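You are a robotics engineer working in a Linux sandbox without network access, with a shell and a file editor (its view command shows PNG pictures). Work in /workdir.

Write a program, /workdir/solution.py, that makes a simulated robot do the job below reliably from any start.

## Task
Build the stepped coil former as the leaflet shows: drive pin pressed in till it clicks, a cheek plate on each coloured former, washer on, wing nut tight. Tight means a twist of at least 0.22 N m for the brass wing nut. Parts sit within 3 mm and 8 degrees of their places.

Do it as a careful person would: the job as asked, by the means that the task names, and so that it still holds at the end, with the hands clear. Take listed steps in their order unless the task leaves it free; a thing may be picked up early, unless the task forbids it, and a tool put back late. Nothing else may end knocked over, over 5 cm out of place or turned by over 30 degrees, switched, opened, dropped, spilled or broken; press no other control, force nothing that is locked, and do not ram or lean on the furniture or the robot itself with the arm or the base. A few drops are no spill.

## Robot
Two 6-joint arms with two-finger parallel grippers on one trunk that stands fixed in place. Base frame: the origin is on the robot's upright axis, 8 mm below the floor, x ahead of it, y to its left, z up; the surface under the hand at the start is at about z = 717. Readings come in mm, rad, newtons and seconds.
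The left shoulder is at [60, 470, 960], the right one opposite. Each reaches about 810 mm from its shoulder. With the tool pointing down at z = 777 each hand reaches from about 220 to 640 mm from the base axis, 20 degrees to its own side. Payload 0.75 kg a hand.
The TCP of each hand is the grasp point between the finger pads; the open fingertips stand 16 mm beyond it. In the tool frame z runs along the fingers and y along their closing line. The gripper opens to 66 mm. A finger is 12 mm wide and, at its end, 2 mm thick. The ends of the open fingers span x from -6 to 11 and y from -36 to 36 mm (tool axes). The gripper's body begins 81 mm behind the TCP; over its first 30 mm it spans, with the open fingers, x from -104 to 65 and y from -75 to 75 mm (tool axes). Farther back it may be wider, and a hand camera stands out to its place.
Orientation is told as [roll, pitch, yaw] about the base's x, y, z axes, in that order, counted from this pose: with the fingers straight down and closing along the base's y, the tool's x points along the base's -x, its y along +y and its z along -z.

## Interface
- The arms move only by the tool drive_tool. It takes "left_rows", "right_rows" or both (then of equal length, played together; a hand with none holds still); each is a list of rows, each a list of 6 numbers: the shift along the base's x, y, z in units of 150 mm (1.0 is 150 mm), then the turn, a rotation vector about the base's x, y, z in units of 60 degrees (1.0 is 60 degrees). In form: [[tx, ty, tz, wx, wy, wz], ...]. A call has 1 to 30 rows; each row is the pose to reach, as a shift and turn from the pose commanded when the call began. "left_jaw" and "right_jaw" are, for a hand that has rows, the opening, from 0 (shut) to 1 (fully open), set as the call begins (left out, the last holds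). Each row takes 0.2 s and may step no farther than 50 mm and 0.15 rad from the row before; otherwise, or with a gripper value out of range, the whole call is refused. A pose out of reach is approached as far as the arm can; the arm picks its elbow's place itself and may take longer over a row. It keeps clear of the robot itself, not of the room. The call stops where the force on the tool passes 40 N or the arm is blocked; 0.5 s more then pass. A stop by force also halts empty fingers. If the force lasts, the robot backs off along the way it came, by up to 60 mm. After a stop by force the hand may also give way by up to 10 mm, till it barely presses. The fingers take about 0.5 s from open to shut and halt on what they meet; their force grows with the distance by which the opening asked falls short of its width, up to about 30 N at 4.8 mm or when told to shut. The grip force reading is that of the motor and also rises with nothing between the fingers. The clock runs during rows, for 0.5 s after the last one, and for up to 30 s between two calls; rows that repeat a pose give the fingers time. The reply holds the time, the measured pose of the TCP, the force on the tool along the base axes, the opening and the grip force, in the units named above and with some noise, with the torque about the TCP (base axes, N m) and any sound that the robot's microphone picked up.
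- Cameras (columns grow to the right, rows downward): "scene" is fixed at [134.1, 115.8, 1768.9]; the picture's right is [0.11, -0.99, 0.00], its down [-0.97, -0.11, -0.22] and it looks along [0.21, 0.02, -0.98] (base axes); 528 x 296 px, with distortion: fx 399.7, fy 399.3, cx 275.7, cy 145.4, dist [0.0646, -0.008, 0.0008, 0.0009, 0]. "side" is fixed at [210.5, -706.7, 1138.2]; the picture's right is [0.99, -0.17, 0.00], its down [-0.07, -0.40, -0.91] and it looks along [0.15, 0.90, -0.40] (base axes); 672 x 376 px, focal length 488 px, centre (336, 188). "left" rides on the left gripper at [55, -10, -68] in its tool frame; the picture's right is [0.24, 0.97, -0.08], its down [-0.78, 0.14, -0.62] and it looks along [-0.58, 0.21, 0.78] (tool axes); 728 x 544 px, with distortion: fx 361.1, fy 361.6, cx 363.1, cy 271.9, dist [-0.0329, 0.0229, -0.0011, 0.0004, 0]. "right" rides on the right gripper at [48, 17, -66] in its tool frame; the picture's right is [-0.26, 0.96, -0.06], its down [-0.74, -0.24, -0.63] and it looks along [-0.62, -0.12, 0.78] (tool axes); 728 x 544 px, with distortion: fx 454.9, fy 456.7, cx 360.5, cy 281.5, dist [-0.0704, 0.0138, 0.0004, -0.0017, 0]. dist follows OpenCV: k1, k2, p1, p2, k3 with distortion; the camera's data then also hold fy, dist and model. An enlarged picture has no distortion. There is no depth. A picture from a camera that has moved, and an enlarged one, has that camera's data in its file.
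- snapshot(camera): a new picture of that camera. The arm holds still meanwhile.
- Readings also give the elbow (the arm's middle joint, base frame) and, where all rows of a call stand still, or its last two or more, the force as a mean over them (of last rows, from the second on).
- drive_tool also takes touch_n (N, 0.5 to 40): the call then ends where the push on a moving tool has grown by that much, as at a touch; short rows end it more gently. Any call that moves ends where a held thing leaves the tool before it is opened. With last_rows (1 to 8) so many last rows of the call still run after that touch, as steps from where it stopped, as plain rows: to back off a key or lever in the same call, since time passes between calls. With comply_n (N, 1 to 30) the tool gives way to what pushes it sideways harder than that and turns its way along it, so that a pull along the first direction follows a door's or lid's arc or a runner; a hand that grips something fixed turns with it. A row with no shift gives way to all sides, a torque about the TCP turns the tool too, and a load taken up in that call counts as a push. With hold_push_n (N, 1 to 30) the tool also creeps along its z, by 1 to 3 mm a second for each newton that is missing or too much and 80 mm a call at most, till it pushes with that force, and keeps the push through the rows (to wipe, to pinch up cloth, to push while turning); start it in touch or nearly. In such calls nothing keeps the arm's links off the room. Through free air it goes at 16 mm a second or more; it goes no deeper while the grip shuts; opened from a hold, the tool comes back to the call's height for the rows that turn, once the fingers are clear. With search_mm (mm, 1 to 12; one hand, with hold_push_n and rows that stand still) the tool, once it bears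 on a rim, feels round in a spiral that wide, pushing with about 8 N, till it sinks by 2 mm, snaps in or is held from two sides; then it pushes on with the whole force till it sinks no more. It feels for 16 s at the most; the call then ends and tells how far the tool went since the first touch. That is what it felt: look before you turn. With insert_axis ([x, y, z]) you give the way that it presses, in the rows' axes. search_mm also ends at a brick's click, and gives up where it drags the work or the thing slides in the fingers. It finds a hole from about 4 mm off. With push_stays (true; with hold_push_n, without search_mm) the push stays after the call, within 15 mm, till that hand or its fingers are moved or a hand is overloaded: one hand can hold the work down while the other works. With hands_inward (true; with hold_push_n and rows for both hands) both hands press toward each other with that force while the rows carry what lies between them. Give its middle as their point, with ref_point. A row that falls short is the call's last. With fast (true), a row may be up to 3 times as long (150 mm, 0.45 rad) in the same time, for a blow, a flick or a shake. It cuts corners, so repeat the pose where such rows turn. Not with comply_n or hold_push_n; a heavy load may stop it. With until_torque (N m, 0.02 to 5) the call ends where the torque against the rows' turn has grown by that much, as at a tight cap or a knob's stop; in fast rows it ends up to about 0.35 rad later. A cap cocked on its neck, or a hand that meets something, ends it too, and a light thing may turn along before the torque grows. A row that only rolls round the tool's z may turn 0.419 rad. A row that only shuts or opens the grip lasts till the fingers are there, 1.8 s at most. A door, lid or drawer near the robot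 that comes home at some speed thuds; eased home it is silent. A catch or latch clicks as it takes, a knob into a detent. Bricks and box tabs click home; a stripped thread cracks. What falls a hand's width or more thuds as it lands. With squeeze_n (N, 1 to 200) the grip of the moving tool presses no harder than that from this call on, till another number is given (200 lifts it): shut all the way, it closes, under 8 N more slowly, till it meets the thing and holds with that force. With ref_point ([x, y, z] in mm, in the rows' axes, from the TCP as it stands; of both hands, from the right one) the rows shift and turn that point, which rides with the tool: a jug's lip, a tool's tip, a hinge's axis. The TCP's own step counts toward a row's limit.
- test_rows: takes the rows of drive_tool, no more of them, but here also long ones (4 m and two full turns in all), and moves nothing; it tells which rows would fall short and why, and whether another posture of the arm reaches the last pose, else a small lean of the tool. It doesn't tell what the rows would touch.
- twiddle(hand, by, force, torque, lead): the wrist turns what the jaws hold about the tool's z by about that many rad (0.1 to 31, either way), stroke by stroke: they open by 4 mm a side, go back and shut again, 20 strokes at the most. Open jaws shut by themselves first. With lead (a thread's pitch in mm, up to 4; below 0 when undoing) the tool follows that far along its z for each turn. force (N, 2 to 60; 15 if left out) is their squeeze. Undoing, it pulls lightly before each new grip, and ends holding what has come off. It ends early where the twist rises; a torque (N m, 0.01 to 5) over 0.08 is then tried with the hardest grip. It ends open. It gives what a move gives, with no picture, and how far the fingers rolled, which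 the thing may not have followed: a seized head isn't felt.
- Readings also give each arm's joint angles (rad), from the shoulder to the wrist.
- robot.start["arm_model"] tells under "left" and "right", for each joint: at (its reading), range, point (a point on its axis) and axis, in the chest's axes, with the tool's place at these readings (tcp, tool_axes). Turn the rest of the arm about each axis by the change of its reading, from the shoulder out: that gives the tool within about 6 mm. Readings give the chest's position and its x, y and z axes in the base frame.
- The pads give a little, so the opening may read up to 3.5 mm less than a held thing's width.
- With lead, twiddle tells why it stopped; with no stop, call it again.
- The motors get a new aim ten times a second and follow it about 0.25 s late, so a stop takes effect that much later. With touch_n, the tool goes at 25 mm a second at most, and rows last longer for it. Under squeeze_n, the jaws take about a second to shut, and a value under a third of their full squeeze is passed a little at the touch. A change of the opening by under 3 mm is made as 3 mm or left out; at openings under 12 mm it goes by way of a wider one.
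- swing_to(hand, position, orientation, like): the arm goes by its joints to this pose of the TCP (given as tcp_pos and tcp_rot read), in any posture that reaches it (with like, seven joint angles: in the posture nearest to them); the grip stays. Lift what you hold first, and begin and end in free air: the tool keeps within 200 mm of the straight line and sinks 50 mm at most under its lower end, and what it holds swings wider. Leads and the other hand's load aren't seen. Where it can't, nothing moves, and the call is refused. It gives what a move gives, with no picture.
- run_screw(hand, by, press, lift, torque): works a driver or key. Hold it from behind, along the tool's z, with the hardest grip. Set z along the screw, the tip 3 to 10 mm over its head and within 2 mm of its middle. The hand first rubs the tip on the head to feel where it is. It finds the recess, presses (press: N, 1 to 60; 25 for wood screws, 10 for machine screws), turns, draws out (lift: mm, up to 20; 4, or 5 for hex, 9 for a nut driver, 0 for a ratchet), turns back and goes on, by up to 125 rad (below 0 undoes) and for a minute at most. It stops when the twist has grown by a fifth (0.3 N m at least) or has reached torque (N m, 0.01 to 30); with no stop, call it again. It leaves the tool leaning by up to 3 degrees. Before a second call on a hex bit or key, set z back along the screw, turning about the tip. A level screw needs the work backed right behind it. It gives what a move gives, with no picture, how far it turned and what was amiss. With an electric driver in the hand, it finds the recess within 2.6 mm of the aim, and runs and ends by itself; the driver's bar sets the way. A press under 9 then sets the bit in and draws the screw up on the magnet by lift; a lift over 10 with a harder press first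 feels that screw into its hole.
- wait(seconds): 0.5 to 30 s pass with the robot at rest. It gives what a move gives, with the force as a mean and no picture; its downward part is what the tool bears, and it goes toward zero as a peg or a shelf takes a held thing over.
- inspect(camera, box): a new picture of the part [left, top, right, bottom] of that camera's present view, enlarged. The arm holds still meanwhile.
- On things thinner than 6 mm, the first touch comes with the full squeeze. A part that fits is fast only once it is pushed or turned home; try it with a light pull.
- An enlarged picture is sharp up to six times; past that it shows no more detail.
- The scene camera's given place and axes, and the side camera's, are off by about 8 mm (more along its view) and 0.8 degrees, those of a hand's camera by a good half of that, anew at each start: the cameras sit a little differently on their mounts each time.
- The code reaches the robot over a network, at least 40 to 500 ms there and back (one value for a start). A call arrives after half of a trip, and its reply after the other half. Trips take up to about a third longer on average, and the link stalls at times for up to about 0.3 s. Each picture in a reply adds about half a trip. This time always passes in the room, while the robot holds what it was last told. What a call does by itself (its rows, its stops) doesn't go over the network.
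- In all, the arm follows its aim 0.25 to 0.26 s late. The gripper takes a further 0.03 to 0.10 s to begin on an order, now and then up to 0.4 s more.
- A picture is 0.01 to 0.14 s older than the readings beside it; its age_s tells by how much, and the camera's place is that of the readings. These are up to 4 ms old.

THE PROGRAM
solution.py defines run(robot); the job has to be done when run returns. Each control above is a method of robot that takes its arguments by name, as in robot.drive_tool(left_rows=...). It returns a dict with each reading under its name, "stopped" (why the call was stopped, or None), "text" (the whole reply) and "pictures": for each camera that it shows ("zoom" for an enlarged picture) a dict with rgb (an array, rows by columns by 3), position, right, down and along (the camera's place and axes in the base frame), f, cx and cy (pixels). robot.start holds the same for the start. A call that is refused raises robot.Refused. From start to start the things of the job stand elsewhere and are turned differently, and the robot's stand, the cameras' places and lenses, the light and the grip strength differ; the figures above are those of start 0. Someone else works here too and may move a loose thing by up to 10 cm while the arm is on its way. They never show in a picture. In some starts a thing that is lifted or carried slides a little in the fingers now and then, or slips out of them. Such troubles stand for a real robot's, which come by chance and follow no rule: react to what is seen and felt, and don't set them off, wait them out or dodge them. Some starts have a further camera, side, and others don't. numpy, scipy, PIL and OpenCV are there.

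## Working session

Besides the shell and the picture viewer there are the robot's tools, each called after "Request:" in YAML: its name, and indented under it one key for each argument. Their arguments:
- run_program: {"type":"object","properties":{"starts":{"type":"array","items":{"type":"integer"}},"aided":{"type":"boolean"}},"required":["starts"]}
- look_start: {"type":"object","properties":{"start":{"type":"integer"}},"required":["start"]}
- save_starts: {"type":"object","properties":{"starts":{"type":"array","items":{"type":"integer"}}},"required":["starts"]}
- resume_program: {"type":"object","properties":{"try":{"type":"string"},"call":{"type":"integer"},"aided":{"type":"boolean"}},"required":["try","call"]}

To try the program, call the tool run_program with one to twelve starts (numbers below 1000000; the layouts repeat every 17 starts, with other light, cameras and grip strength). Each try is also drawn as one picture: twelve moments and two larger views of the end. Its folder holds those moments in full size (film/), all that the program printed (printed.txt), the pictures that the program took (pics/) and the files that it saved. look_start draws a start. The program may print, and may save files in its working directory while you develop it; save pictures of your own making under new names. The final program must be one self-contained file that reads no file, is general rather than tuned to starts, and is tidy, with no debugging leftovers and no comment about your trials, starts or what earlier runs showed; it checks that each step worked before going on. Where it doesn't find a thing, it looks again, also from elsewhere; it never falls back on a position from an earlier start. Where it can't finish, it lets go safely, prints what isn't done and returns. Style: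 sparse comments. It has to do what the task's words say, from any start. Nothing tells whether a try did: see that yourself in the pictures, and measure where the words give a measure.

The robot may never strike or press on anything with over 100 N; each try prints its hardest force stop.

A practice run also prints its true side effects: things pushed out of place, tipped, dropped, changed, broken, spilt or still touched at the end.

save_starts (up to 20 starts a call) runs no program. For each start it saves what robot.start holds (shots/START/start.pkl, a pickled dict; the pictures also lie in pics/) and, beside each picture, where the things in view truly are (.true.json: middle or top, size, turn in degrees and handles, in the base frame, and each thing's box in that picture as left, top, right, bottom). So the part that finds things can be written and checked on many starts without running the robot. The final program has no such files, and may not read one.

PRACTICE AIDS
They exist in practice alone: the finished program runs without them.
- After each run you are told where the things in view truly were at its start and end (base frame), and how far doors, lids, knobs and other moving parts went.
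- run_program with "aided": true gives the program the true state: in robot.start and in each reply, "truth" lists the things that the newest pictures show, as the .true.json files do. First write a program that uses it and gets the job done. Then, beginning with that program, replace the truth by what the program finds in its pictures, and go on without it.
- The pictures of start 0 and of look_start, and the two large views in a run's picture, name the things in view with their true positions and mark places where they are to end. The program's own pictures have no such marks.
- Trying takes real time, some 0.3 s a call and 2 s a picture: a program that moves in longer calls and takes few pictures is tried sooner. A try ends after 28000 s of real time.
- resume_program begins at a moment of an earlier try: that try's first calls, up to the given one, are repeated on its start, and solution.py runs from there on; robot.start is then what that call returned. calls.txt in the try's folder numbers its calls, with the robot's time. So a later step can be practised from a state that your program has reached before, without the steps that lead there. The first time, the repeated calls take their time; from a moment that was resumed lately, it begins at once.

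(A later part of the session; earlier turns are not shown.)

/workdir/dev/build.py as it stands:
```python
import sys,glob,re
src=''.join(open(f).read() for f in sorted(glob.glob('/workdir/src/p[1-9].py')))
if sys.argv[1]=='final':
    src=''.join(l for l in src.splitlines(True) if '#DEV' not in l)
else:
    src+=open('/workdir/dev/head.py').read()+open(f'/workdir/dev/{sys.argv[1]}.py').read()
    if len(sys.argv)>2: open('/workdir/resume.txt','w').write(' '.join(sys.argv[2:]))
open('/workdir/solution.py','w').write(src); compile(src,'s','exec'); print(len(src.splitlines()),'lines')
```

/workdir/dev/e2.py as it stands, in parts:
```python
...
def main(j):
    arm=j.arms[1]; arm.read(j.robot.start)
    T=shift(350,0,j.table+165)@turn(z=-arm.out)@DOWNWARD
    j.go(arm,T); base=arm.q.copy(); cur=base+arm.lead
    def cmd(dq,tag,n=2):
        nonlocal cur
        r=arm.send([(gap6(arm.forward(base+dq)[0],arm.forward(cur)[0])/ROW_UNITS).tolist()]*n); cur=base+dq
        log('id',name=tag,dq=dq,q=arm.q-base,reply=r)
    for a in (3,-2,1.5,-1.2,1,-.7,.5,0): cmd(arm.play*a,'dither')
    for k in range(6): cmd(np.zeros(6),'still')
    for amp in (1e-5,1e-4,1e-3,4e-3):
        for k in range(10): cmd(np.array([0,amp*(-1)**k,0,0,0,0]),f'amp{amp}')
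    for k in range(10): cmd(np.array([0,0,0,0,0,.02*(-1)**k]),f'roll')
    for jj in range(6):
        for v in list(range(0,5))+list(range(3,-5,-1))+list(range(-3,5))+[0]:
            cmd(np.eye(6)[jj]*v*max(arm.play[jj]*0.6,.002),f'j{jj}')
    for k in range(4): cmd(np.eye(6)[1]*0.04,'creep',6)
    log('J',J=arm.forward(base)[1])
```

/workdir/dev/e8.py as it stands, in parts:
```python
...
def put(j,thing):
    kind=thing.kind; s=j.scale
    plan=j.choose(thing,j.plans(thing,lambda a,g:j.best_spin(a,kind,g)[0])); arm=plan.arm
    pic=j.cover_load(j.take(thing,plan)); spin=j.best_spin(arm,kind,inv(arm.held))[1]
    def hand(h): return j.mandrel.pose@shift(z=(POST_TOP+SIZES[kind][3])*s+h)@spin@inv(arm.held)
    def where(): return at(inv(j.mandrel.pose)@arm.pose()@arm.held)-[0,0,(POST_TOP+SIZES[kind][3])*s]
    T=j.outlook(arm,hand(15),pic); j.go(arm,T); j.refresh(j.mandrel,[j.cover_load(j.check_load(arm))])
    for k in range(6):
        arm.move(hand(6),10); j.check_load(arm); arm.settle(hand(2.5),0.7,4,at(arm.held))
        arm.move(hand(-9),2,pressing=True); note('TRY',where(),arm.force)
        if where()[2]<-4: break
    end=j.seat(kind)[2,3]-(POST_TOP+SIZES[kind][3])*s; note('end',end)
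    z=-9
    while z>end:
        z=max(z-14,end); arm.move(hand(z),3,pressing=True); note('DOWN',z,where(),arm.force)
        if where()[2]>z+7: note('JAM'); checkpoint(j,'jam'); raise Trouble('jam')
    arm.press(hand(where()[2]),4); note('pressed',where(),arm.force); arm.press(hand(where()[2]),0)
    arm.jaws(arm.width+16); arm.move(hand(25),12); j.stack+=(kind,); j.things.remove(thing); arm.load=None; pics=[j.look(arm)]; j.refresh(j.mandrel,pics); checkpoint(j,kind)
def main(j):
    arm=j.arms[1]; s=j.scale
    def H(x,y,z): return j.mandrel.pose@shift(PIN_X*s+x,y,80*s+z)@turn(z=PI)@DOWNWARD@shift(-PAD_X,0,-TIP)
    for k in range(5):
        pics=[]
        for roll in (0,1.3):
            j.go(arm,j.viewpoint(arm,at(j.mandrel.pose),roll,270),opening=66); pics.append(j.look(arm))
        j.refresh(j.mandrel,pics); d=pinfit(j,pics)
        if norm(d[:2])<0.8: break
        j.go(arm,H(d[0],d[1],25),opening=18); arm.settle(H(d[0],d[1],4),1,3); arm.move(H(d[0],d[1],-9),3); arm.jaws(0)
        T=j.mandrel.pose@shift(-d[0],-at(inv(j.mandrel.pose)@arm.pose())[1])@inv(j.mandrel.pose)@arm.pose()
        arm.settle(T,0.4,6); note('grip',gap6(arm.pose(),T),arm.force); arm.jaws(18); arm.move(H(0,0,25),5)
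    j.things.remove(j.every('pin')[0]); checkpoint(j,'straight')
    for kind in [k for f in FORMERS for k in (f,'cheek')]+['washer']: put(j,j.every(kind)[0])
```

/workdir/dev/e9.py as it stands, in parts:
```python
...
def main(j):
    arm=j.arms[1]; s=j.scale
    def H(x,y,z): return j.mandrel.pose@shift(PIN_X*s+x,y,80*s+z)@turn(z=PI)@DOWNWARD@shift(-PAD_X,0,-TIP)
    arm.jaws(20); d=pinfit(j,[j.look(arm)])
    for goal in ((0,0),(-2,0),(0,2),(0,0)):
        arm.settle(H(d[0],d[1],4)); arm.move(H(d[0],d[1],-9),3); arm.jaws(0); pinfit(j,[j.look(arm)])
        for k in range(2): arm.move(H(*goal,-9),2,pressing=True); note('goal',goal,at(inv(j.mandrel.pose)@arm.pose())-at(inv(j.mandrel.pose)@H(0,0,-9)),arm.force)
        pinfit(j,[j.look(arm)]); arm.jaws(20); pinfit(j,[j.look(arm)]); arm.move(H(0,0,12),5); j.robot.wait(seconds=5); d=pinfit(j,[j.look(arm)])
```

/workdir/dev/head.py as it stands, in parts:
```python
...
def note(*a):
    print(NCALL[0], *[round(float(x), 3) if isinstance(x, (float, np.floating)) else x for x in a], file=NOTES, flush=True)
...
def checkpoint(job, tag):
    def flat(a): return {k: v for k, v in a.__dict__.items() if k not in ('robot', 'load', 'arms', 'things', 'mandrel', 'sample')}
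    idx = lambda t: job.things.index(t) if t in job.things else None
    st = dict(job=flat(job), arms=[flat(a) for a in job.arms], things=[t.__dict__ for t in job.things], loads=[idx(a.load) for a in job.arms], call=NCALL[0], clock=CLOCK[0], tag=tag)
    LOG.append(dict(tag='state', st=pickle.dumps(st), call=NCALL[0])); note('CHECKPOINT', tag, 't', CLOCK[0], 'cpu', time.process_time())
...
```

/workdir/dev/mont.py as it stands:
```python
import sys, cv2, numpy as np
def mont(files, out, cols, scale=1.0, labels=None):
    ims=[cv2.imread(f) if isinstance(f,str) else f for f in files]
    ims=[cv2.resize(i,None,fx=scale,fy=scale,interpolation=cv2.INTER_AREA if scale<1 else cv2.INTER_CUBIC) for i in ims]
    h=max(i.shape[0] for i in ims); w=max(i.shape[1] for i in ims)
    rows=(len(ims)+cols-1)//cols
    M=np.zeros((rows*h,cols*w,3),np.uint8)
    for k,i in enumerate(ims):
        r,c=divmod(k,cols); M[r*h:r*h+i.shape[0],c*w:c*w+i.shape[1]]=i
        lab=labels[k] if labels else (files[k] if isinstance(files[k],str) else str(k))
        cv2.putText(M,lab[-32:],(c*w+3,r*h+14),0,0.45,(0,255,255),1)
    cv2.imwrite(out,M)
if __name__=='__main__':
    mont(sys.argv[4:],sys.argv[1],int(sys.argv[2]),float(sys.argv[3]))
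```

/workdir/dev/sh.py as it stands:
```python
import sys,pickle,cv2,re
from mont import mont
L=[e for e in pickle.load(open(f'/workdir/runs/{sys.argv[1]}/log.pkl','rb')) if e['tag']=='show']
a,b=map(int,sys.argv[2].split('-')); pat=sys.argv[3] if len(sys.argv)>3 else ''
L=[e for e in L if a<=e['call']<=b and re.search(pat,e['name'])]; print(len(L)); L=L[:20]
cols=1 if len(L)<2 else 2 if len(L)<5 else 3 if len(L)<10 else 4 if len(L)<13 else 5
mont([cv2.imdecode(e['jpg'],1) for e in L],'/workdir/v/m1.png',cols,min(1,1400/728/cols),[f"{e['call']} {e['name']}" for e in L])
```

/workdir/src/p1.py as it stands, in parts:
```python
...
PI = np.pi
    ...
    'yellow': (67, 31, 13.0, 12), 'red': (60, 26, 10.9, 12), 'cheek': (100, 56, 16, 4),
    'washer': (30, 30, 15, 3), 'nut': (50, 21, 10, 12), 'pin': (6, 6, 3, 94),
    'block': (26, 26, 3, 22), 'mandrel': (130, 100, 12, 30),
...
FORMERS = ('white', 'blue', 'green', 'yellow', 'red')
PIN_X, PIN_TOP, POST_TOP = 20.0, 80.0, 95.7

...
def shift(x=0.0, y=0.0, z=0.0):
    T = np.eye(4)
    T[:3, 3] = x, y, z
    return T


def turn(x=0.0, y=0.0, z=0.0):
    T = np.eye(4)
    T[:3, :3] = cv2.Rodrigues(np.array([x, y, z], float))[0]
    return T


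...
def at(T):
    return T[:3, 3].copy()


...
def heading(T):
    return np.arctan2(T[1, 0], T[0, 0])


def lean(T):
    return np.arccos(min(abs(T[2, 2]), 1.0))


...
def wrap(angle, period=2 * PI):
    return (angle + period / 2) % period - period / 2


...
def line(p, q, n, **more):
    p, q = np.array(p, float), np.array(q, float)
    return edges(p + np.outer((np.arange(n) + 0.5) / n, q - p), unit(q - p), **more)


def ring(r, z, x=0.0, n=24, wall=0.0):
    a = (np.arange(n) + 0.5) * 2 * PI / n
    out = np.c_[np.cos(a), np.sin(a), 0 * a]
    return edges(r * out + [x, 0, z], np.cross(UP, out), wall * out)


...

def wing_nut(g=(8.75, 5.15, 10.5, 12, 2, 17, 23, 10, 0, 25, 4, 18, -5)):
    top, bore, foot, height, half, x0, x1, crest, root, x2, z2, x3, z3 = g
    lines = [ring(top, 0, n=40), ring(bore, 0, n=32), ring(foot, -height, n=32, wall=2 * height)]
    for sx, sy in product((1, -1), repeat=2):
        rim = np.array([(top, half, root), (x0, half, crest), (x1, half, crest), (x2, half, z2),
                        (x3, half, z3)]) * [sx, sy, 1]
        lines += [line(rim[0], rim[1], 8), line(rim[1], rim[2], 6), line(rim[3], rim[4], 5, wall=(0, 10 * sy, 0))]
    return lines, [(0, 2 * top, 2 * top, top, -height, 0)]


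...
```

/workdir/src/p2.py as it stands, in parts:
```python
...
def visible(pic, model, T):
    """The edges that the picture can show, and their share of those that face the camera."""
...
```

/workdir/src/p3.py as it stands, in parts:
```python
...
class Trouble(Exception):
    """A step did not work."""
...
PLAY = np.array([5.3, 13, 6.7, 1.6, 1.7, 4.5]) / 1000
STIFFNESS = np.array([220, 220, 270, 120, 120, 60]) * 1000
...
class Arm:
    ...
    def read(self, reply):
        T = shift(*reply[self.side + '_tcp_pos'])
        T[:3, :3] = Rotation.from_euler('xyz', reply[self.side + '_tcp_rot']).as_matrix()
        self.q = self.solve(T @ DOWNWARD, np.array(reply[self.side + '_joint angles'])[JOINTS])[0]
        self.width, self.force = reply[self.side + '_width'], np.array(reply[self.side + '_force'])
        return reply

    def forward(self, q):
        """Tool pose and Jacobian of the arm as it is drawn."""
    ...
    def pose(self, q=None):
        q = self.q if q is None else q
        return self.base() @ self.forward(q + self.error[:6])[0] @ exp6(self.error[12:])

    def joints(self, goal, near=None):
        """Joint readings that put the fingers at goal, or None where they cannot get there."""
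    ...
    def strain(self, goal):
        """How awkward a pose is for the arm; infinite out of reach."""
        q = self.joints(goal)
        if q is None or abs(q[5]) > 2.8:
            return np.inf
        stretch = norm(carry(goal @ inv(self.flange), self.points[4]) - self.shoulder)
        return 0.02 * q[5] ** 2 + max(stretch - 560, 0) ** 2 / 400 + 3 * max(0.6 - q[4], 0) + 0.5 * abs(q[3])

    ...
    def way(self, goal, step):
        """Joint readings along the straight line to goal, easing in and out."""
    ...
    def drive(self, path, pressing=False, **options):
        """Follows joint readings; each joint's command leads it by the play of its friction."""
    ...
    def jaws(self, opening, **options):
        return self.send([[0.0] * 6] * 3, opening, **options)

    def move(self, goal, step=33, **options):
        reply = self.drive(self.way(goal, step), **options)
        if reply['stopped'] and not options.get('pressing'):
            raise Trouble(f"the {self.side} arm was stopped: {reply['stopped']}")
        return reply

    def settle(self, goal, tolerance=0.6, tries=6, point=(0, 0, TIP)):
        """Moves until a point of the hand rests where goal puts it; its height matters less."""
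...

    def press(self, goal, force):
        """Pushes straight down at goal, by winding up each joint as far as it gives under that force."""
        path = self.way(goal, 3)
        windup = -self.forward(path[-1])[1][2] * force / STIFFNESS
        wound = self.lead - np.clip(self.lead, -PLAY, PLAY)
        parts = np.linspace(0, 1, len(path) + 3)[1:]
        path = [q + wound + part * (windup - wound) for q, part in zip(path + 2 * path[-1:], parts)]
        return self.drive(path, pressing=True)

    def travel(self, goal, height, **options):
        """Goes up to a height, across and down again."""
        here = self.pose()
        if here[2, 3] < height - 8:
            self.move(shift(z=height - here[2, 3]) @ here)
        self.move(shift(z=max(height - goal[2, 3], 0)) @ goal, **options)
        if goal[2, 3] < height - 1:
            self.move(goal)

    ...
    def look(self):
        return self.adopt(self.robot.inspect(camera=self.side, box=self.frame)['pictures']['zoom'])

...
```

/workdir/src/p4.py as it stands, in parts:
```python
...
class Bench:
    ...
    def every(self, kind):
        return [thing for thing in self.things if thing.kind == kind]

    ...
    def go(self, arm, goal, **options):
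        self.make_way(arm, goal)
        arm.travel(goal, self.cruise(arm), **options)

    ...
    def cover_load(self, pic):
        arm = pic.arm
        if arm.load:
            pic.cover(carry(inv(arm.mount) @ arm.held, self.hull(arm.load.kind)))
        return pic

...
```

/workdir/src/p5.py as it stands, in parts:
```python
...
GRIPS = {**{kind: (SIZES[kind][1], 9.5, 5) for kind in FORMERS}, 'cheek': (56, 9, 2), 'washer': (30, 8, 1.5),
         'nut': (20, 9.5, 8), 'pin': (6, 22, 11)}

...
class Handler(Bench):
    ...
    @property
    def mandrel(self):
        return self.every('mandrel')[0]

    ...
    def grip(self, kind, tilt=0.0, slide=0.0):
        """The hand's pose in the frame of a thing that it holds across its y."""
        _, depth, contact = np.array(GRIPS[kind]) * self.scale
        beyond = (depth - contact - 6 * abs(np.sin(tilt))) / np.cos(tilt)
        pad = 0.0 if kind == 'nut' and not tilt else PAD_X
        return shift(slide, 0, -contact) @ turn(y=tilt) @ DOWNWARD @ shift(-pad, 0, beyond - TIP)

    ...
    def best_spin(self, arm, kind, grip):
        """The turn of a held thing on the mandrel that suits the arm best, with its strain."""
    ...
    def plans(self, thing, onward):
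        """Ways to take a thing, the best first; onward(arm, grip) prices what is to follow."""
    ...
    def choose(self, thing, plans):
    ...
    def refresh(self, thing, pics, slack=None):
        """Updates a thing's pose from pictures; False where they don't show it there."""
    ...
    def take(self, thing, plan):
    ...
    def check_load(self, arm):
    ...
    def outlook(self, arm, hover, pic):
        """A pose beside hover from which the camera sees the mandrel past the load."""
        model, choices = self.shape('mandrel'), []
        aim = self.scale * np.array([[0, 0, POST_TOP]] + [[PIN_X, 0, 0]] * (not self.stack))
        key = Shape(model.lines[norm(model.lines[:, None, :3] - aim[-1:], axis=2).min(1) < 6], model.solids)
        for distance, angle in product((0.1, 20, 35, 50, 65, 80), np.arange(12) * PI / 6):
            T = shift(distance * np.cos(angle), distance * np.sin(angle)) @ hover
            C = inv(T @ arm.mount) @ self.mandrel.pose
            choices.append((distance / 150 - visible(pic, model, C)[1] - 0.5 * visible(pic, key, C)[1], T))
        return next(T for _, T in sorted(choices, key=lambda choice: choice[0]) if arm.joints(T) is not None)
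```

```bash
cd /workdir && python3 - <<'EOF'
p='src/p3.py'; s=open(p).read()
a=s.index("    def press(self"); b=s.index("    def travel(self")
s=s[:a]+'''    def windup(self, force):
        """How far each joint gives while the hand pushes straight down."""
        return -self.forward(self.q)[1][2] * force / STIFFNESS

    def press(self, goal, force, then=(), **options):
        """Pushes straight down at goal, and keeps the push through any further poses."""
        path, windup = self.way(goal, 3), self.windup(force)
        wound = self.lead - np.clip(self.lead, -PLAY, PLAY)
        more = [self.joints(T, path[-1]) for T in then]
        parts = np.linspace(0, 1, len(path) + 3)[1:]
        path = [q + wound + part * (windup - wound) for q, part in zip(path + 2 * path[-1:], parts)]
        return self.drive(path + [q + windup for q in more if q is not None], pressing=True, **options)

'''+s[b:]
open(p,'w').write(s)
s=open('dev/e8.py').read()
s=s.replace("""        if where()[2]>z+7: note('JAM'); checkpoint(j,'jam'); raise Trouble('jam')
""","""        for k in range(4):
            h=where()[2]
            if h<z+5: break
            P=hand(h)@arm.held
            arm.press(hand(h),4,[P@shift(1.2*np.cos(t*.9),1.2*np.sin(t*.9))@turn(z=(0.05+0.02*k)*np.sin(t*PI/10))@inv(arm.held) for t in range(20)]+[hand(h)]); note('STIR',where(),arm.force)
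            if where()[2]<h-1.5: z=where()[2]
        else: checkpoint(j,'jam'); raise Trouble('jam')
""")
s=s[:s.index('def main')]+"""def main(j):
    for kind in ([k for f in FORMERS for k in (f,'cheek')]+['washer'])[len(j.stack)-1:]: put(j,j.every(kind)[0])
"""
open('dev/e8.py','w').write(s)
EOF
python3 dev/build.py e8 019_start6 130
```

```text
1086 lines
```

Request:
resume_program:
  try: "019_start6"
  call: 130

```text
start 6: the program ran to its end; ended at 554 s after 126 calls; force stops 0; side effects: former cheek2 is still touched; picture: runs/023_start6/film.png
truly, at the start (base frame, mm): mandrel foot middle [357.0, 19.0, 771.0], turned -92.0 degrees; white former middle [299.0, -100.0, 724.0], turned 89.0 degrees; brown cheek plate middle [360.0, 350.0, 728.0], turned -1.0 degrees; blue former middle [382.0, -117.0, 724.0], turned -115.0 degrees; brown cheek plate middle [358.0, 256.0, 728.0], turned -1.0 degrees; green former middle [258.0, -235.0, 724.0], turned -119.0 degrees; brown cheek plate middle [357.0, 162.0, 728.0], turned -1.0 degrees; yellow former middle [267.0, -380.0, 721.0], turned -90.0 degrees; brown cheek plate middle [240.0, 349.0, 728.0], turned -14.0 degrees; red former middle [341.0, -245.0, 724.0], turned -161.0 degrees; brown cheek plate middle [240.0, 261.0, 728.0], turned 175.0 degrees; wide washer middle [236.0, 163.0, 727.0], turned -92.0 degrees; drive pin middle [235.0, -319.0, 764.0], turned 154.0 degrees; brass wing nut middle [352.0, -182.0, 729.0], turned -27.0 degrees; former board middle [302.0, -231.0, 725.0], turned -98.0 degrees; coil former leaflet middle [650.0, -46.0, 844.0], turned -91.0 degrees
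truly, at the end (base frame, mm): mandrel foot middle [357.0, 19.0, 771.0], turned -92.0 degrees; white former middle [357.0, 19.0, 745.0], turned -93.0 degrees; brown cheek plate middle [360.0, 350.0, 728.0], turned -1.0 degrees; blue former middle [357.0, 19.0, 761.0], turned 87.0 degrees; brown cheek plate middle [361.0, 256.0, 864.0], turned -1.0 degrees; green former middle [258.0, -235.0, 724.0], turned -119.0 degrees; brown cheek plate middle [357.0, 19.0, 753.0], turned -93.0 degrees; yellow former middle [267.0, -380.0, 721.0], turned -90.0 degrees; brown cheek plate middle [240.0, 349.0, 728.0], turned -14.0 degrees; red former middle [341.0, -245.0, 724.0], turned -161.0 degrees; brown cheek plate middle [240.0, 261.0, 728.0], turned 175.0 degrees; wide washer middle [236.0, 163.0, 727.0], turned -92.0 degrees; drive pin middle [356.0, -1.0, 772.0], turned 68.0 degrees; brass wing nut middle [352.0, -182.0, 729.0], turned -27.0 degrees; cheek board middle [298.0, 257.0, 718.0], turned -91.0 degrees; copper wire middle [580.0, 386.0, 718.0]
    arm.travel(goal, self.cruise(arm), **options)
    ~~~~~~~~~~^^^^^^^^^^^^^^^^^^^^^^^^^^^^^^^^^^^
  File "solution.py", line 589, in travel
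    self.move(shift(z=max(height - goal[2, 3], 0)) @ goal, **options)
    ~~~~~~~~~^^^^^^^^^^^^^^^^^^^^^^^^^^^^^^^^^^^^^^^^^^^^^^^^^^^^^^^^
  File "solution.py", line 557, in move
    reply = self.drive(self.way(goal, step), **options)
                       ~~~~~~~~^^^^^^^^^^^^
  File "solution.py", line 513, in way
    raise Trouble(f'the {self.side} hand cannot reach {at(goal).round()}')
<run_path>.Trouble: the left hand cannot reach [431.  15. 873.]
```

```bash
cd /workdir && R=$(ls -d runs/* | tail -1); echo $R; grep -v -e settle -e 'at grip' -e 'DOWN' -e ' end ' $R/notes.txt | cut -c1-130 | head -200
```

```text
runs/023_start6
131 plan white 1.162 right tilt 0.0 59.039 0
134 refresh white 1.0 1.0 [-0.02 -0.16  0.18 -0.   -0.   -0.02]
136 refresh white 1.0 1.0 [ 0.08 -0.07 -0.12 -0.   -0.02  0.01]
142 width 43.9 45.039
144 held white 0.982 0.895 [ 0.26 -0.    0.43 -0.08 -0.13  0.16] w 43.9
149 held white 0.982 0.895 [ 0.   -0.    0.03  0.05  0.04 -0.03] w 43.9
149 refresh mandrel 0.79 0.488 [-0.43 -0.3   0.65 -0.04 -0.08  0.14]
151 held white 0.973 0.895 [ 0.   -0.   -0.01  0.07 -0.   -0.01] w 43.9
156 TRY [ 0.39 -0.23 -8.35] [-1.2 -0.1  1.8]
164 pressed [  0.04   0.   -90.79] [ 6.2  9.7 -1.8]
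168 refresh mandrel 0.871 0.883 [-0.16  0.14  0.03 -0.04  0.05  0.05]
168 CHECKPOINT white t 359.0 cpu 2.472
170 plan cheek 0.394 left tilt 0.0 66.0 0
173 refresh cheek 0.984 1.0 [-0.23  0.02  0.13  0.01 -0.01 -0.06]
175 refresh cheek 0.992 1.0 [-0.17 -0.12 -0.04  0.   -0.01  0.08]
179 width 53.8 54.83
181 held cheek 1.0 0.938 [ 0.84 -0.   -0.23  0.15 -0.07 -0.21] w 53.8
185 held cheek 0.992 0.93 [ 0.   -0.01  0.    0.09  0.02  0.01] w 53.8
185 refresh mandrel 0.925 0.802 [ 0.1  -0.02  0.49 -0.1   0.19 -0.19]
187 held cheek 0.975 0.938 [-0.    0.01  0.01 -0.07  0.04  0.04] w 53.8
192 TRY [-0.66 -0.42 -7.85] [ 1.1 -1.2  1.7]
199 pressed [ -0.71  -0.4  -79.58] [ 6.6 -9.6 -2. ]
203 refresh mandrel 0.919 0.961 [ 0.    0.84  0.06  0.01 -0.14 -0.06]
203 CHECKPOINT cheek t 434.1 cpu 3.787
205 plan blue 1.252 right tilt 0.0 54.143 0
208 refresh blue 1.0 1.0 [-0.02 -0.29  0.24  0.01 -0.   -0.05]
210 refresh blue 1.0 1.0 [-0.02 -0.   -0.07  0.02  0.    0.01]
216 width 39.0 40.143
218 held blue 1.0 0.894 [ 0.06 -0.01  0.47 -0.22  0.02  0.42] w 39.0
223 held blue 0.955 0.894 [ 0.01  0.   -0.    0.01 -0.01  0.  ] w 39.0
223 refresh mandrel 0.882 0.581 [ 0.14 -0.36  0.04  0.09  0.03  0.04]
225 held blue 0.936 0.894 [ 0.    0.   -0.01 -0.08 -0.    0.01] w 39.0
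229 TRY [ 0.86  0.02 -9.56] [-2.4 -4.6  0.3]
231 STIR [  0.87  -0.42 -22.16] [ 4.8 10.1 -2.5]
236 STIR [  1.14  -0.45 -75.31] [ 6.7 12.4 -2.9]
238 pressed [  0.9   -0.17 -76.32] [ 3.9  7.1 -1.8]
242 refresh mandrel 0.883 0.849 [-0.23 -0.84 -0.71  0.01  0.05  0.11]
242 CHECKPOINT blue t 525.8 cpu 5.66
244 plan cheek 0.548 left tilt 0.0 66.0 0
247 refresh cheek 1.0 1.0 [-0.4  -0.11  0.1   0.01 -0.    0.02]
249 refresh cheek 0.996 1.0 [ 0.01 -0.1   0.05 -0.01 -0.02  0.02]
253 width 53.8 54.83
255 held cheek 1.0 0.938 [ 0.8  -0.01  0.16 -0.14 -0.13 -0.17] w 53.8
256 Traceback (most recent call last):
  File "solution.py", line 1051, in run
    main(restore(robot, Job) if robot.start.get('clock', 1) > 0 else Job(robot))
    ~~~~^^^^^^^^^^^^^^^^^^^^^^^^^^^^^^^^^^^^^^^^^^^^^^^^^^^^^^^^^^^^^^^^^^^^^^^^
  File "solution.py", line 1086, in main
    for kind in ([k for f in FORMERS for k in (f,'cheek')]+['washer'])[len(j.stack)-1:]: put(j,j.every(kind)[0])
                                                                                         ~~~^^^^^^^^^^^^^^^^^^^^
  File "solution.py", line 1067, in put
    T=j.outlook(arm,hand(15),pic); j.go(arm,T); j.refresh(j.mandrel,[j.cover_load(j.check_load(arm))])
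                                   ~~~~^^^^^^^
  File "solution.py", line 723, in go
    arm.travel(goal, self.cruise(arm), **options)
    ~~~~~~~~~~^^^^^^^^^^^^^^^^^^^^^^^^^^^^^^^^^^^
  File "solution.py", line 589, in travel
    self.move(shift(z=max(height - goal[2, 3], 0)) @ goal, **options)
    ~~~~~~~~~^^^^^^^^^^^^^^^^^^^^^^^^^^^^^^^^^^^^^^^^^^^^^^^^^^^^^^^^
  File "solution.py", line 557, in move
    reply = self.drive(self.way(goal, step), **options)
                       ~~~~~~~~^^^^^^^^^^^^
  File "solution.py", line 513, in way
    raise Trouble(f'the {self.side} hand cannot reach {at(goal).round()}')
<run_path>.Trouble: the left hand cannot reach [431.  15. 873.]

256 END t 554.1 cpu 6.524
```

```bash
cd /workdir && python3 - <<'EOF'
p='src/p3.py'; s=open(p).read()
s=s.replace("        wound = self.lead - np.clip(self.lead, -PLAY, PLAY)\n","        wound = np.clip(self.lead - np.clip(self.lead, -PLAY, PLAY), *np.sort([0 * windup, 0.7 * windup], 0))\n")
open(p,'w').write(s)
p='src/p5.py'; s=open(p).read()
s=s.replace("choices.append((distance / 150 - visible(pic, model, C)[1] - 0.5 * visible(pic, key, C)[1], T))","seen = visible(pic, model, C)[1] + 0.5 * visible(pic, key, C)[1]\n            choices.append((distance / 150 - seen + self.strain(arm, T, 20) / 10, T))")
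s=s.replace("return next(T for _, T in sorted(choices, key=lambda choice: choice[0]) if arm.joints(T) is not None)","return min(choices, key=lambda choice: choice[0])[1]")
open(p,'w').write(s)
EOF
python3 dev/build.py e8 023_start6 242
```

```text
1087 lines
```

Request:
resume_program:
  try: "023_start6"
  call: 242

```text
start 6: the program ran to its end; ended at 655 s after 62 calls; force stops 0; side effects: former cheek2 is still touched; picture: runs/024_start6/film.png
truly, at the start (base frame, mm): mandrel foot middle [357.0, 19.0, 771.0], turned -92.0 degrees; white former middle [299.0, -100.0, 724.0], turned 89.0 degrees; brown cheek plate middle [360.0, 350.0, 728.0], turned -1.0 degrees; blue former middle [382.0, -117.0, 724.0], turned -115.0 degrees; brown cheek plate middle [358.0, 256.0, 728.0], turned -1.0 degrees; green former middle [258.0, -235.0, 724.0], turned -119.0 degrees; brown cheek plate middle [357.0, 162.0, 728.0], turned -1.0 degrees; yellow former middle [267.0, -380.0, 721.0], turned -90.0 degrees; brown cheek plate middle [240.0, 349.0, 728.0], turned -14.0 degrees; red former middle [341.0, -245.0, 724.0], turned -161.0 degrees; brown cheek plate middle [240.0, 261.0, 728.0], turned 175.0 degrees; wide washer middle [236.0, 163.0, 727.0], turned -92.0 degrees; drive pin middle [235.0, -319.0, 764.0], turned 154.0 degrees; brass wing nut middle [352.0, -182.0, 729.0], turned -27.0 degrees; former board middle [302.0, -231.0, 725.0], turned -98.0 degrees; coil former leaflet middle [650.0, -46.0, 844.0], turned -91.0 degrees
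truly, at the end (base frame, mm): mandrel foot middle [370.0, 26.0, 771.0], turned -101.0 degrees; white former middle [370.0, 26.0, 745.0], turned -99.0 degrees; brown cheek plate middle [360.0, 350.0, 728.0], turned -1.0 degrees; blue former middle [378.0, -118.0, 724.0], turned -115.0 degrees; brown cheek plate middle [353.0, 15.0, 829.0], turned -93.0 degrees; green former middle [258.0, -235.0, 724.0], turned -119.0 degrees; brown cheek plate middle [370.0, 26.0, 753.0], turned -99.0 degrees; yellow former middle [267.0, -380.0, 721.0], turned -90.0 degrees; brown cheek plate middle [240.0, 349.0, 728.0], turned -14.0 degrees; red former middle [341.0, -245.0, 724.0], turned -161.0 degrees; brown cheek plate middle [240.0, 261.0, 728.0], turned 175.0 degrees; wide washer middle [236.0, 163.0, 727.0], turned -92.0 degrees; drive pin middle [366.0, 7.0, 772.0], turned 61.0 degrees; brass wing nut middle [352.0, -182.0, 729.0], turned -27.0 degrees; cheek board middle [298.0, 257.0, 718.0], turned -91.0 degrees; former board middle [302.0, -231.0, 725.0], turned -98.0 degrees
un
    main(restore(robot, Job) if robot.start.get('clock', 1) > 0 else Job(robot))
    ~~~~^^^^^^^^^^^^^^^^^^^^^^^^^^^^^^^^^^^^^^^^^^^^^^^^^^^^^^^^^^^^^^^^^^^^^^^^
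  File "solution.py", line 1087, in main
    for kind in ([k for f in FORMERS for k in (f,'cheek')]+['washer'])[len(j.stack)-1:]: put(j,j.every(kind)[0])
                                                                                         ~~~^^^^^^^^^^^^^^^^^^^^
  File "solution.py", line 1083, in put
    else: checkpoint(j,'jam'); raise Trouble('jam')
                               ^^^^^^^^^^^^^^^^^^^^
<run_path>.Trouble: jam
```

```bash
cd /workdir && R=$(ls -d runs/* | tail -1); echo $R; grep -e TRY -e STIR -e pressed -e mandrel -e CHECK -e Troub -e Error -e washer $R/notes.txt | cut -c1-130 | head -200
```

```text
runs/024_start6
262 refresh mandrel 0.134 0.597 [-0.21 -0.01 -0.04 -0.01 -0.    0.64]
269 TRY [-0.17  1.87  0.03] [ 1.6 -2.4 11.6]
276 TRY [1.8  0.85 0.  ] [ 1.5 -1.7 12.8]
283 TRY [1.8  0.95 0.05] [ 1.1 -0.8 11.3]
290 TRY [0.78 0.64 0.26] [-0.5  0.3  8.2]
294 TRY [ 1.49  1.39 -0.08] [ 1.6 -1.5 13.6]
299 TRY [0.79 1.02 0.09] [ 0.   0.1 10.4]
301 STIR [ 2.92 -4.41 -9.08] [-2.7  3.6  4.5]
302 STIR [ 2.78 -4.44 -9.04] [-4.5  5.2  3.6]
303 STIR [ 3.27 -4.11 -9.34] [-4.1  4.3  2.9]
304 STIR [ 3.23 -4.51 -9.5 ] [-2.3  2.5  3.4]
304 CHECKPOINT jam t 654.3 cpu 3.371
    for kind in ([k for f in FORMERS for k in (f,'cheek')]+['washer'])[len(j.stack)-1:]: put(j,j.every(kind)[0])
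    else: checkpoint(j,'jam'); raise Trouble('jam')
<run_path>.Trouble: jam
```

```bash
cd /workdir && sed -i "/pad = 0.0 if kind == 'nut'/d; s/shift(-pad, 0, beyond - TIP)/shift(-PAD_X, 0, beyond - TIP)/" src/p5.py && cat > dev/e11.py <<'EOF'
Job=Handler
def extra(r): return [l for l in r['text'].splitlines() if not l.startswith(('left_','right_','chest','clock','right joints','left joints'))]
def main(j):
    thing=j.every('nut')[0]; kind='nut'; s=j.scale; j.seat=lambda k: shift(z=95*s)
    plan=j.choose(thing,j.plans(thing,lambda a,g:j.best_spin(a,kind,g)[0]+(np.inf if lean(g)>0.01 else 0))); arm=plan.arm
    pic=j.cover_load(j.take(thing,plan))
    def hand(h,a): return j.mandrel.pose@shift(z=(POST_TOP+12)*s+h)@turn(z=a)@inv(arm.held)
    def where(): T=inv(j.mandrel.pose)@arm.pose()@arm.held; return np.r_[at(T)-[0,0,(POST_TOP+12)*s],lean(T)*57,heading(T)]
    A=np.arange(0,2*PI,0.05); Q=np.array([(arm.joints(hand(0,a)) if arm.joints(hand(0,a)) is not None else np.full(6,9))[5] for a in A]); note(Q[::10],arm.limits[5])
    sg=np.sign(np.median(np.diff(Q))); a0=A[np.argmin(abs(Q-sg*2.6))]
    T=j.outlook(arm,hand(15,a0),pic); j.go(arm,T); j.refresh(j.mandrel,[j.cover_load(j.check_load(arm))])
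    for k in range(3):
        arm.move(hand(6,a0),10,pressing=True); j.check_load(arm); arm.settle(hand(2.5,a0),0.5,6,at(arm.held))
        arm.move(hand(-3,a0),2,pressing=True); note('TRY',where(),arm.force)
        r=arm.press(hand(where()[2],a0),4); note('press',where(),arm.force,extra(r))
    a=a0
    for k in range(5):
        h=where()[2]; r=arm.press(hand(h,a),4,[hand(h,a-t) for t in np.arange(1,11)*0.1]); a-=1; note('turn',where(),arm.force,r[arm.side+'_ft_torque'],extra(r))
    j.check_load(arm); note(where())
    h=where()[2]; r=arm.press(hand(h,a),-4); note('pull',where(),arm.force); r=arm.press(hand(h,a),0); note(where())
    arm.jaws(66); thing.pose=arm.pose()@arm.held; arm.load=None
    def see():
        j.refresh(thing,[j.look(arm)],(0.5,0.5,1.5,0.02,0.02,0.2)); T=inv(j.mandrel.pose)@thing.pose; note('NUT',at(T)-[0,0,(POST_TOP+12)*s],lean(T)*57,heading(T)); return T
    T=see(); arm.held=inv(j.grip('nut')); a=a+wrap(where()[4]-a)
    for k in range(4):
        h=T[2,3]-(POST_TOP+12)*s; b=a0-(a0-heading(T))%PI
        arm.drive([arm.joints(hand(h,t),None) for t in np.linspace(a,b,int(abs(a-b)/0.12)+2)]); note('back',where()); arm.settle(hand(h,b),0.6,4); arm.jaws(28)
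        a=b
        for m in range(3):
            r=arm.drive([arm.joints(hand(h,a-t)) for t in np.arange(1,11)*0.1],pressing=True,until_torque=0.15); a-=1; note('push',where(),arm.force,r[arm.side+'_ft_torque'],extra(r))
        arm.jaws(66); thing.pose=j.mandrel.pose@shift(0,0,T[2,3]-0.5)@turn(z=a+1.05); T=see()
EOF
python3 dev/build.py e11 008_start6 46
```

```text
1086 lines
```

Request:
resume_program:
  try: "008_start6"
  call: 46

```text
start 6: the program ran to its end; ended at 207 s after 42 calls; force stops 0; side effects: the hand isn't clear of former nut; picture: runs/025_start6/film.png
truly, at the start (base frame, mm): mandrel foot middle [357.0, 19.0, 771.0], turned -92.0 degrees; white former middle [299.0, -100.0, 724.0], turned 89.0 degrees; brown cheek plate middle [360.0, 350.0, 728.0], turned -1.0 degrees; blue former middle [382.0, -117.0, 724.0], turned -115.0 degrees; brown cheek plate middle [358.0, 256.0, 728.0], turned -1.0 degrees; green former middle [258.0, -235.0, 724.0], turned -119.0 degrees; brown cheek plate middle [357.0, 162.0, 728.0], turned -1.0 degrees; yellow former middle [267.0, -380.0, 721.0], turned -90.0 degrees; brown cheek plate middle [240.0, 349.0, 728.0], turned -14.0 degrees; red former middle [341.0, -245.0, 724.0], turned -161.0 degrees; brown cheek plate middle [240.0, 261.0, 728.0], turned 175.0 degrees; wide washer middle [236.0, 163.0, 727.0], turned -92.0 degrees; drive pin middle [235.0, -319.0, 764.0], turned 154.0 degrees; brass wing nut middle [352.0, -182.0, 729.0], turned -27.0 degrees; former board middle [302.0, -231.0, 725.0], turned -98.0 degrees; coil former leaflet middle [650.0, -46.0, 844.0], turned -91.0 degrees
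truly, at the end (base frame, mm): mandrel foot middle [356.0, 20.0, 771.0], turned -92.0 degrees; white former middle [299.0, -100.0, 724.0], turned 89.0 degrees; brown cheek plate middle [360.0, 350.0, 728.0], turned -1.0 degrees; blue former middle [382.0, -117.0, 724.0], turned -115.0 degrees; brown cheek plate middle [358.0, 256.0, 728.0], turned -1.0 degrees; green former middle [258.0, -235.0, 724.0], turned -119.0 degrees; brown cheek plate middle [357.0, 162.0, 728.0], turned -1.0 degrees; yellow former middle [267.0, -380.0, 721.0], turned -90.0 degrees; brown cheek plate middle [240.0, 349.0, 728.0], turned -14.0 degrees; red former middle [341.0, -245.0, 724.0], turned -161.0 degrees; brown cheek plate middle [240.0, 261.0, 728.0], turned 175.0 degrees; wide washer middle [236.0, 163.0, 727.0], turned -92.0 degrees; drive pin middle [235.0, -320.0, 764.0], turned 154.0 degrees; brass wing nut middle [356.0, 20.0, 842.0], turned -145.0 degrees; cheek board middle [298.0, 257.0, 718.0], turned -91.0 degrees; former board middle [302.0, -231.0, 725.0], turned -98.0 degrees
solution.py", line 1068, in main
    arm.move(hand(6,a0),10,pressing=True); j.check_load(arm); arm.settle(hand(2.5,a0),0.5,6,at(arm.held))
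                                                              ~~~~~~~~~~^^^^^^^^^^^^^^^^^^^^^^^^^^^^^^^^^
  File "solution.py", line 569, in settle
    self.move(goal, 12)
    ~~~~~~~~~^^^^^^^^^^
  File "solution.py", line 559, in move
    raise Trouble(f"the {self.side} arm was stopped: {reply['stopped']}")
<run_path>.Trouble: the right arm was stopped: stopped in row 2 (right hand): the held thing left the tool; the commanded pose is now the measured one
```

```bash
cd /workdir && R=$(ls -d runs/* | tail -1); echo $R; grep -v -e settle $R/notes.txt | cut -c1-200 | head -230; cd dev; python3 sh.py $(basename $R) 47-300
```

```text
runs/025_start6
47 plan nut 1.168 right tilt 0.0 33.582 0
51 refresh nut 0.879 1.0 [-0.87  0.15  1.81 -0.03 -0.02  0.02]
53 refresh nut 0.813 1.0 [ 0.44 -0.27 -1.84 -0.   -0.04 -0.1 ]
56 at grip [ 1.98  2.    2.09  0.01 -0.01 -0.  ]
57 width 18.1 19.582
59 held nut 0.81 0.907 [-0.82  0.12  1.26  0.39 -0.59  0.35] w 18.1
59 [ 2.73  2.22  1.71  1.21  0.72  0.22 -0.27 -0.77 -1.26 -1.76 -2.26 -2.76  9.  ] [-3.05  3.05]
65 held nut 0.706 0.901 [-0.18  0.16 -1.19  0.34 -2.02  0.51] w 17.9
65 refresh mandrel 0.901 0.83 [-0.09 -0.13  0.34 -0.09  0.07  0.15]
67 held nut 0.757 0.901 [ 0.04 -0.01 -0.05 -0.52  0.33  0.16] w 17.9
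73 TRY [ 0.25  0.03 -1.02  0.12 -0.93] [-3.1 -5.5  2.1]
74 press [ 0.11  0.22 -1.04  0.2  -0.93] [ 2.9  6.  11.4] []
76 held nut 0.743 0.901 [-0.7   0.03 -1.21 -0.41 -2.06  0.33] w 17.5
83 TRY [-0.48  0.7   0.43  0.32 -0.93] [3.5 6.2 8.5]
84 press [-0.37  0.51  0.53  0.32 -0.93] [ 0.1 -0.4  5.1] []
86 held nut 0.737 0.887 [-0.64  0.32 -1.02  0.66  2.57  7.19] w 16.7
88 STOPPED stopped in row 2 (right hand): the held thing left the tool; the commanded pose is now the measured one
88 Traceback (most recent call last):
  File "solution.py", line 1051, in run
    main(restore(robot, Job) if robot.start.get('clock', 1) > 0 else Job(robot))
    ~~~~^^^^^^^^^^^^^^^^^^^^^^^^^^^^^^^^^^^^^^^^^^^^^^^^^^^^^^^^^^^^^^^^^^^^^^^^
  File "solution.py", line 1068, in main
                                                              ~~~~~~~~~~^^^^^^^^^^^^^^^^^^^^^^^^^^^^^^^^^
    self.move(goal, 12)
    ~~~~~~~~~^^^^^^^^^^
  File "solution.py", line 559, in move
    raise Trouble(f"the {self.side} arm was stopped: {reply['stopped']}")
<run_path>.Trouble: the right arm was stopped: stopped in row 2 (right hand): the held thing left the tool; the commanded pose is now the measured one

88 END t 207.1 cpu 10.424
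8
```

View /workdir/v/m1.png

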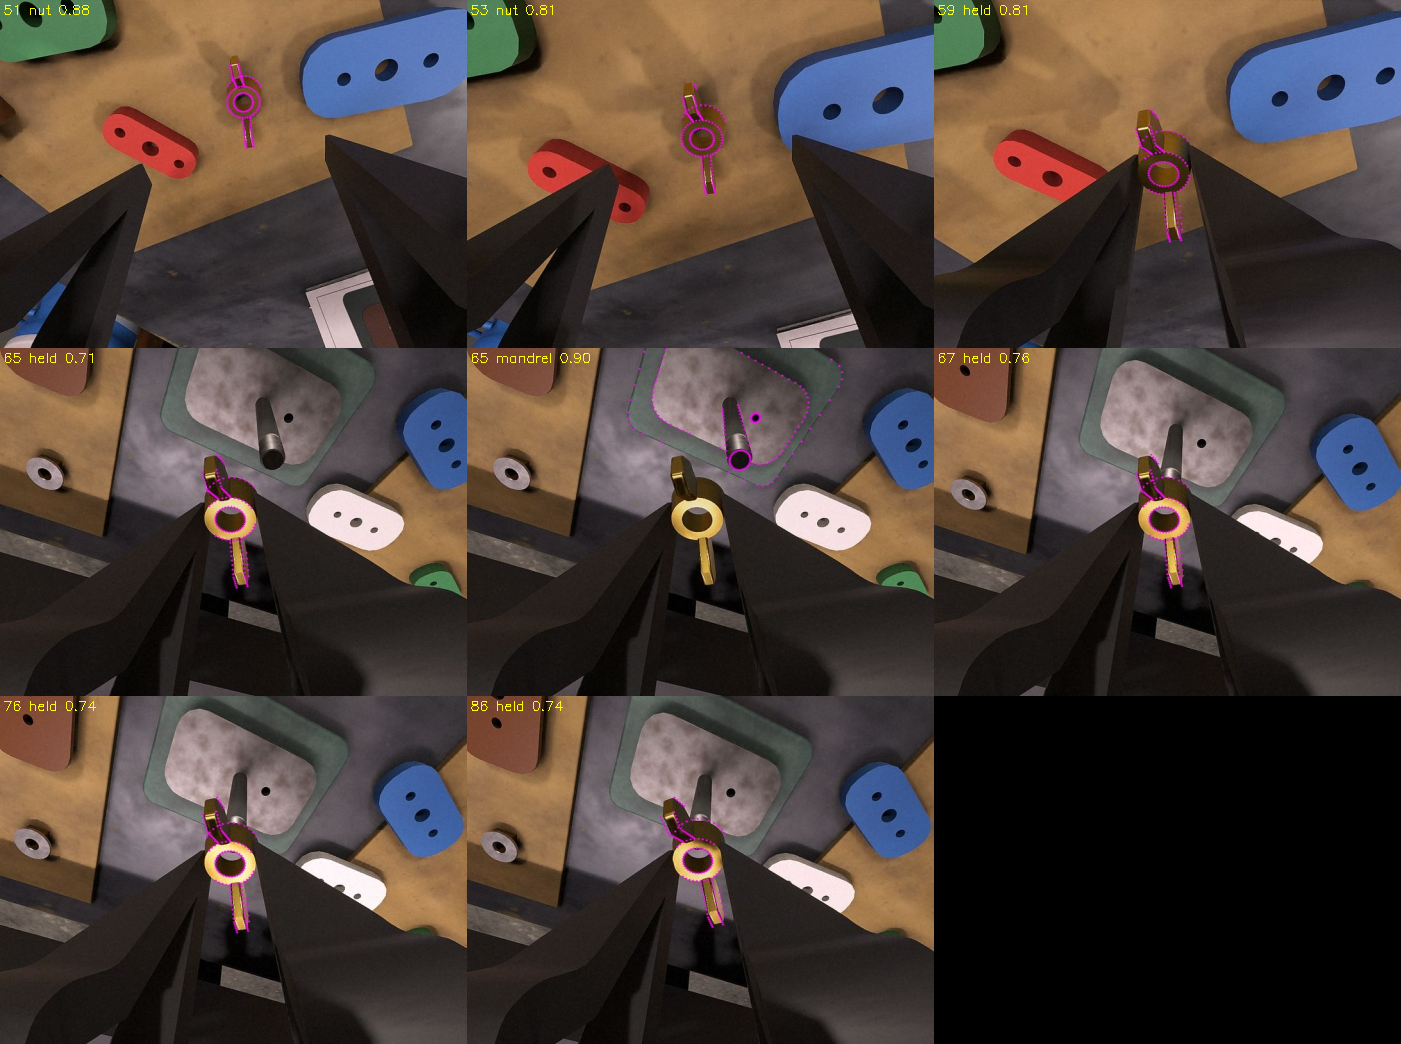

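```bash
cd /workdir && python3 - <<'EOF'
p='src/p1.py'; s=open(p).read()
a=s.index("def wing_nut("); b=s.index("def mandrel(")
s=s[:a]+'''def wing_nut():
    lines = [ring(8.75, 0, n=40), ring(5.15, 0, n=32), ring(10.5, -12, n=32, wall=24)]
    for sx, sy in product((1, -1), repeat=2):
        rim = np.array([(2 * sx, y * sy, z) for y, z in WING])
        lines += [line(rim[0], rim[1], 8), line(rim[1], rim[2], 6)]
        lines += [line(p, q, 5, wall=(10 * sx, 0, 0)) for p, q in zip(rim[2:], rim[3:])]
    return lines, [(0, 17.5, 17.5, 8.75, -12, 0)]


'''+s[b:]
s=s.replace("'nut': (50, 21, 10, 12)","'nut': (21, 50, 10, 12)")
s=s.replace("PIN_X, PIN_TOP","WING = ((8.75, 0), (17, 10), (23, 10), (25, 4), (18, -5))\nPIN_X, PIN_TOP",1)
open(p,'w').write(s)
p='src/p5.py'; s=open(p).read()
s=s.replace("'nut': (20, 9.5, 8)","'nut': (50, 2, -4)")
open(p,'w').write(s)
s=open('dev/e11.py').read()
s=s.replace("for k in range(3):\n        arm.move(hand(6","for k in range(2):\n        arm.move(hand(6").replace("arm.held=inv(j.grip('nut'))","arm.held=inv(turn(z=PI/2)@shift(z=-3)@j.grip('nut'))")
open('dev/e11.py','w').write(s)
EOF
python3 dev/build.py e11 008_start6 46
```

```text
1086 lines
```

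Request:
resume_program:
  try: "008_start6"
  call: 46

```text
start 6: the program ran to its end; ended at 194 s after 34 calls; force stops 1, the hardest at 40 N; side effects: the hand isn't clear of former foot; picture: runs/026_start6/film.png
truly, at the start (base frame, mm): mandrel foot middle [357.0, 19.0, 771.0], turned -92.0 degrees; white former middle [299.0, -100.0, 724.0], turned 89.0 degrees; brown cheek plate middle [360.0, 350.0, 728.0], turned -1.0 degrees; blue former middle [382.0, -117.0, 724.0], turned -115.0 degrees; brown cheek plate middle [358.0, 256.0, 728.0], turned -1.0 degrees; green former middle [258.0, -235.0, 724.0], turned -119.0 degrees; brown cheek plate middle [357.0, 162.0, 728.0], turned -1.0 degrees; yellow former middle [267.0, -380.0, 721.0], turned -90.0 degrees; brown cheek plate middle [240.0, 349.0, 728.0], turned -14.0 degrees; red former middle [341.0, -245.0, 724.0], turned -161.0 degrees; brown cheek plate middle [240.0, 261.0, 728.0], turned 175.0 degrees; wide washer middle [236.0, 163.0, 727.0], turned -92.0 degrees; drive pin middle [235.0, -319.0, 764.0], turned 154.0 degrees; brass wing nut middle [352.0, -182.0, 729.0], turned -27.0 degrees; former board middle [302.0, -231.0, 725.0], turned -98.0 degrees; coil former leaflet middle [650.0, -46.0, 844.0], turned -91.0 degrees
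truly, at the end (base frame, mm): mandrel foot middle [357.0, 19.0, 771.0], turned -92.0 degrees; white former middle [299.0, -100.0, 724.0], turned 89.0 degrees; brown cheek plate middle [360.0, 350.0, 728.0], turned -1.0 degrees; blue former middle [382.0, -117.0, 724.0], turned -115.0 degrees; brown cheek plate middle [358.0, 256.0, 728.0], turned -1.0 degrees; green former middle [258.0, -235.0, 724.0], turned -119.0 degrees; brown cheek plate middle [357.0, 162.0, 728.0], turned -1.0 degrees; yellow former middle [267.0, -380.0, 721.0], turned -90.0 degrees; brown cheek plate middle [240.0, 349.0, 728.0], turned -14.0 degrees; red former middle [341.0, -245.0, 724.0], turned -161.0 degrees; brown cheek plate middle [240.0, 261.0, 728.0], turned 175.0 degrees; wide washer middle [236.0, 163.0, 727.0], turned -92.0 degrees; drive pin middle [235.0, -319.0, 764.0], turned 154.0 degrees; brass wing nut middle [355.0, -178.0, 729.0], turned -28.0 degrees; cheek board middle [298.0, 257.0, 718.0], turned -91.0 degrees; former board middle [302.0, -231.0, 725.0], turned -98.0 degrees

  File "solution.py", line 1073, in main
    h=where()[2]; r=arm.press(hand(h,a),4,[hand(h,a-t) for t in np.arange(1,11)*0.1]); a-=1; note('turn',where(),arm.force,r[arm.side+'_ft_torque'],extra(r))
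                    ~~~~~~~~~^^^^^^^^^^^^^^^^^^^^^^^^^^^^^^^^^^^^^^^^^^^^^^^^^^^^^^^^
  File "solution.py", line 577, in press
    path, windup = self.way(goal, 3), self.windup(force)
                   ~~~~~~~~^^^^^^^^^
  File "solution.py", line 513, in way
    raise Trouble(f'the {self.side} hand cannot reach {at(goal).round()}')
<run_path>.Trouble: the right hand cannot reach [354.  14. 852.]
```

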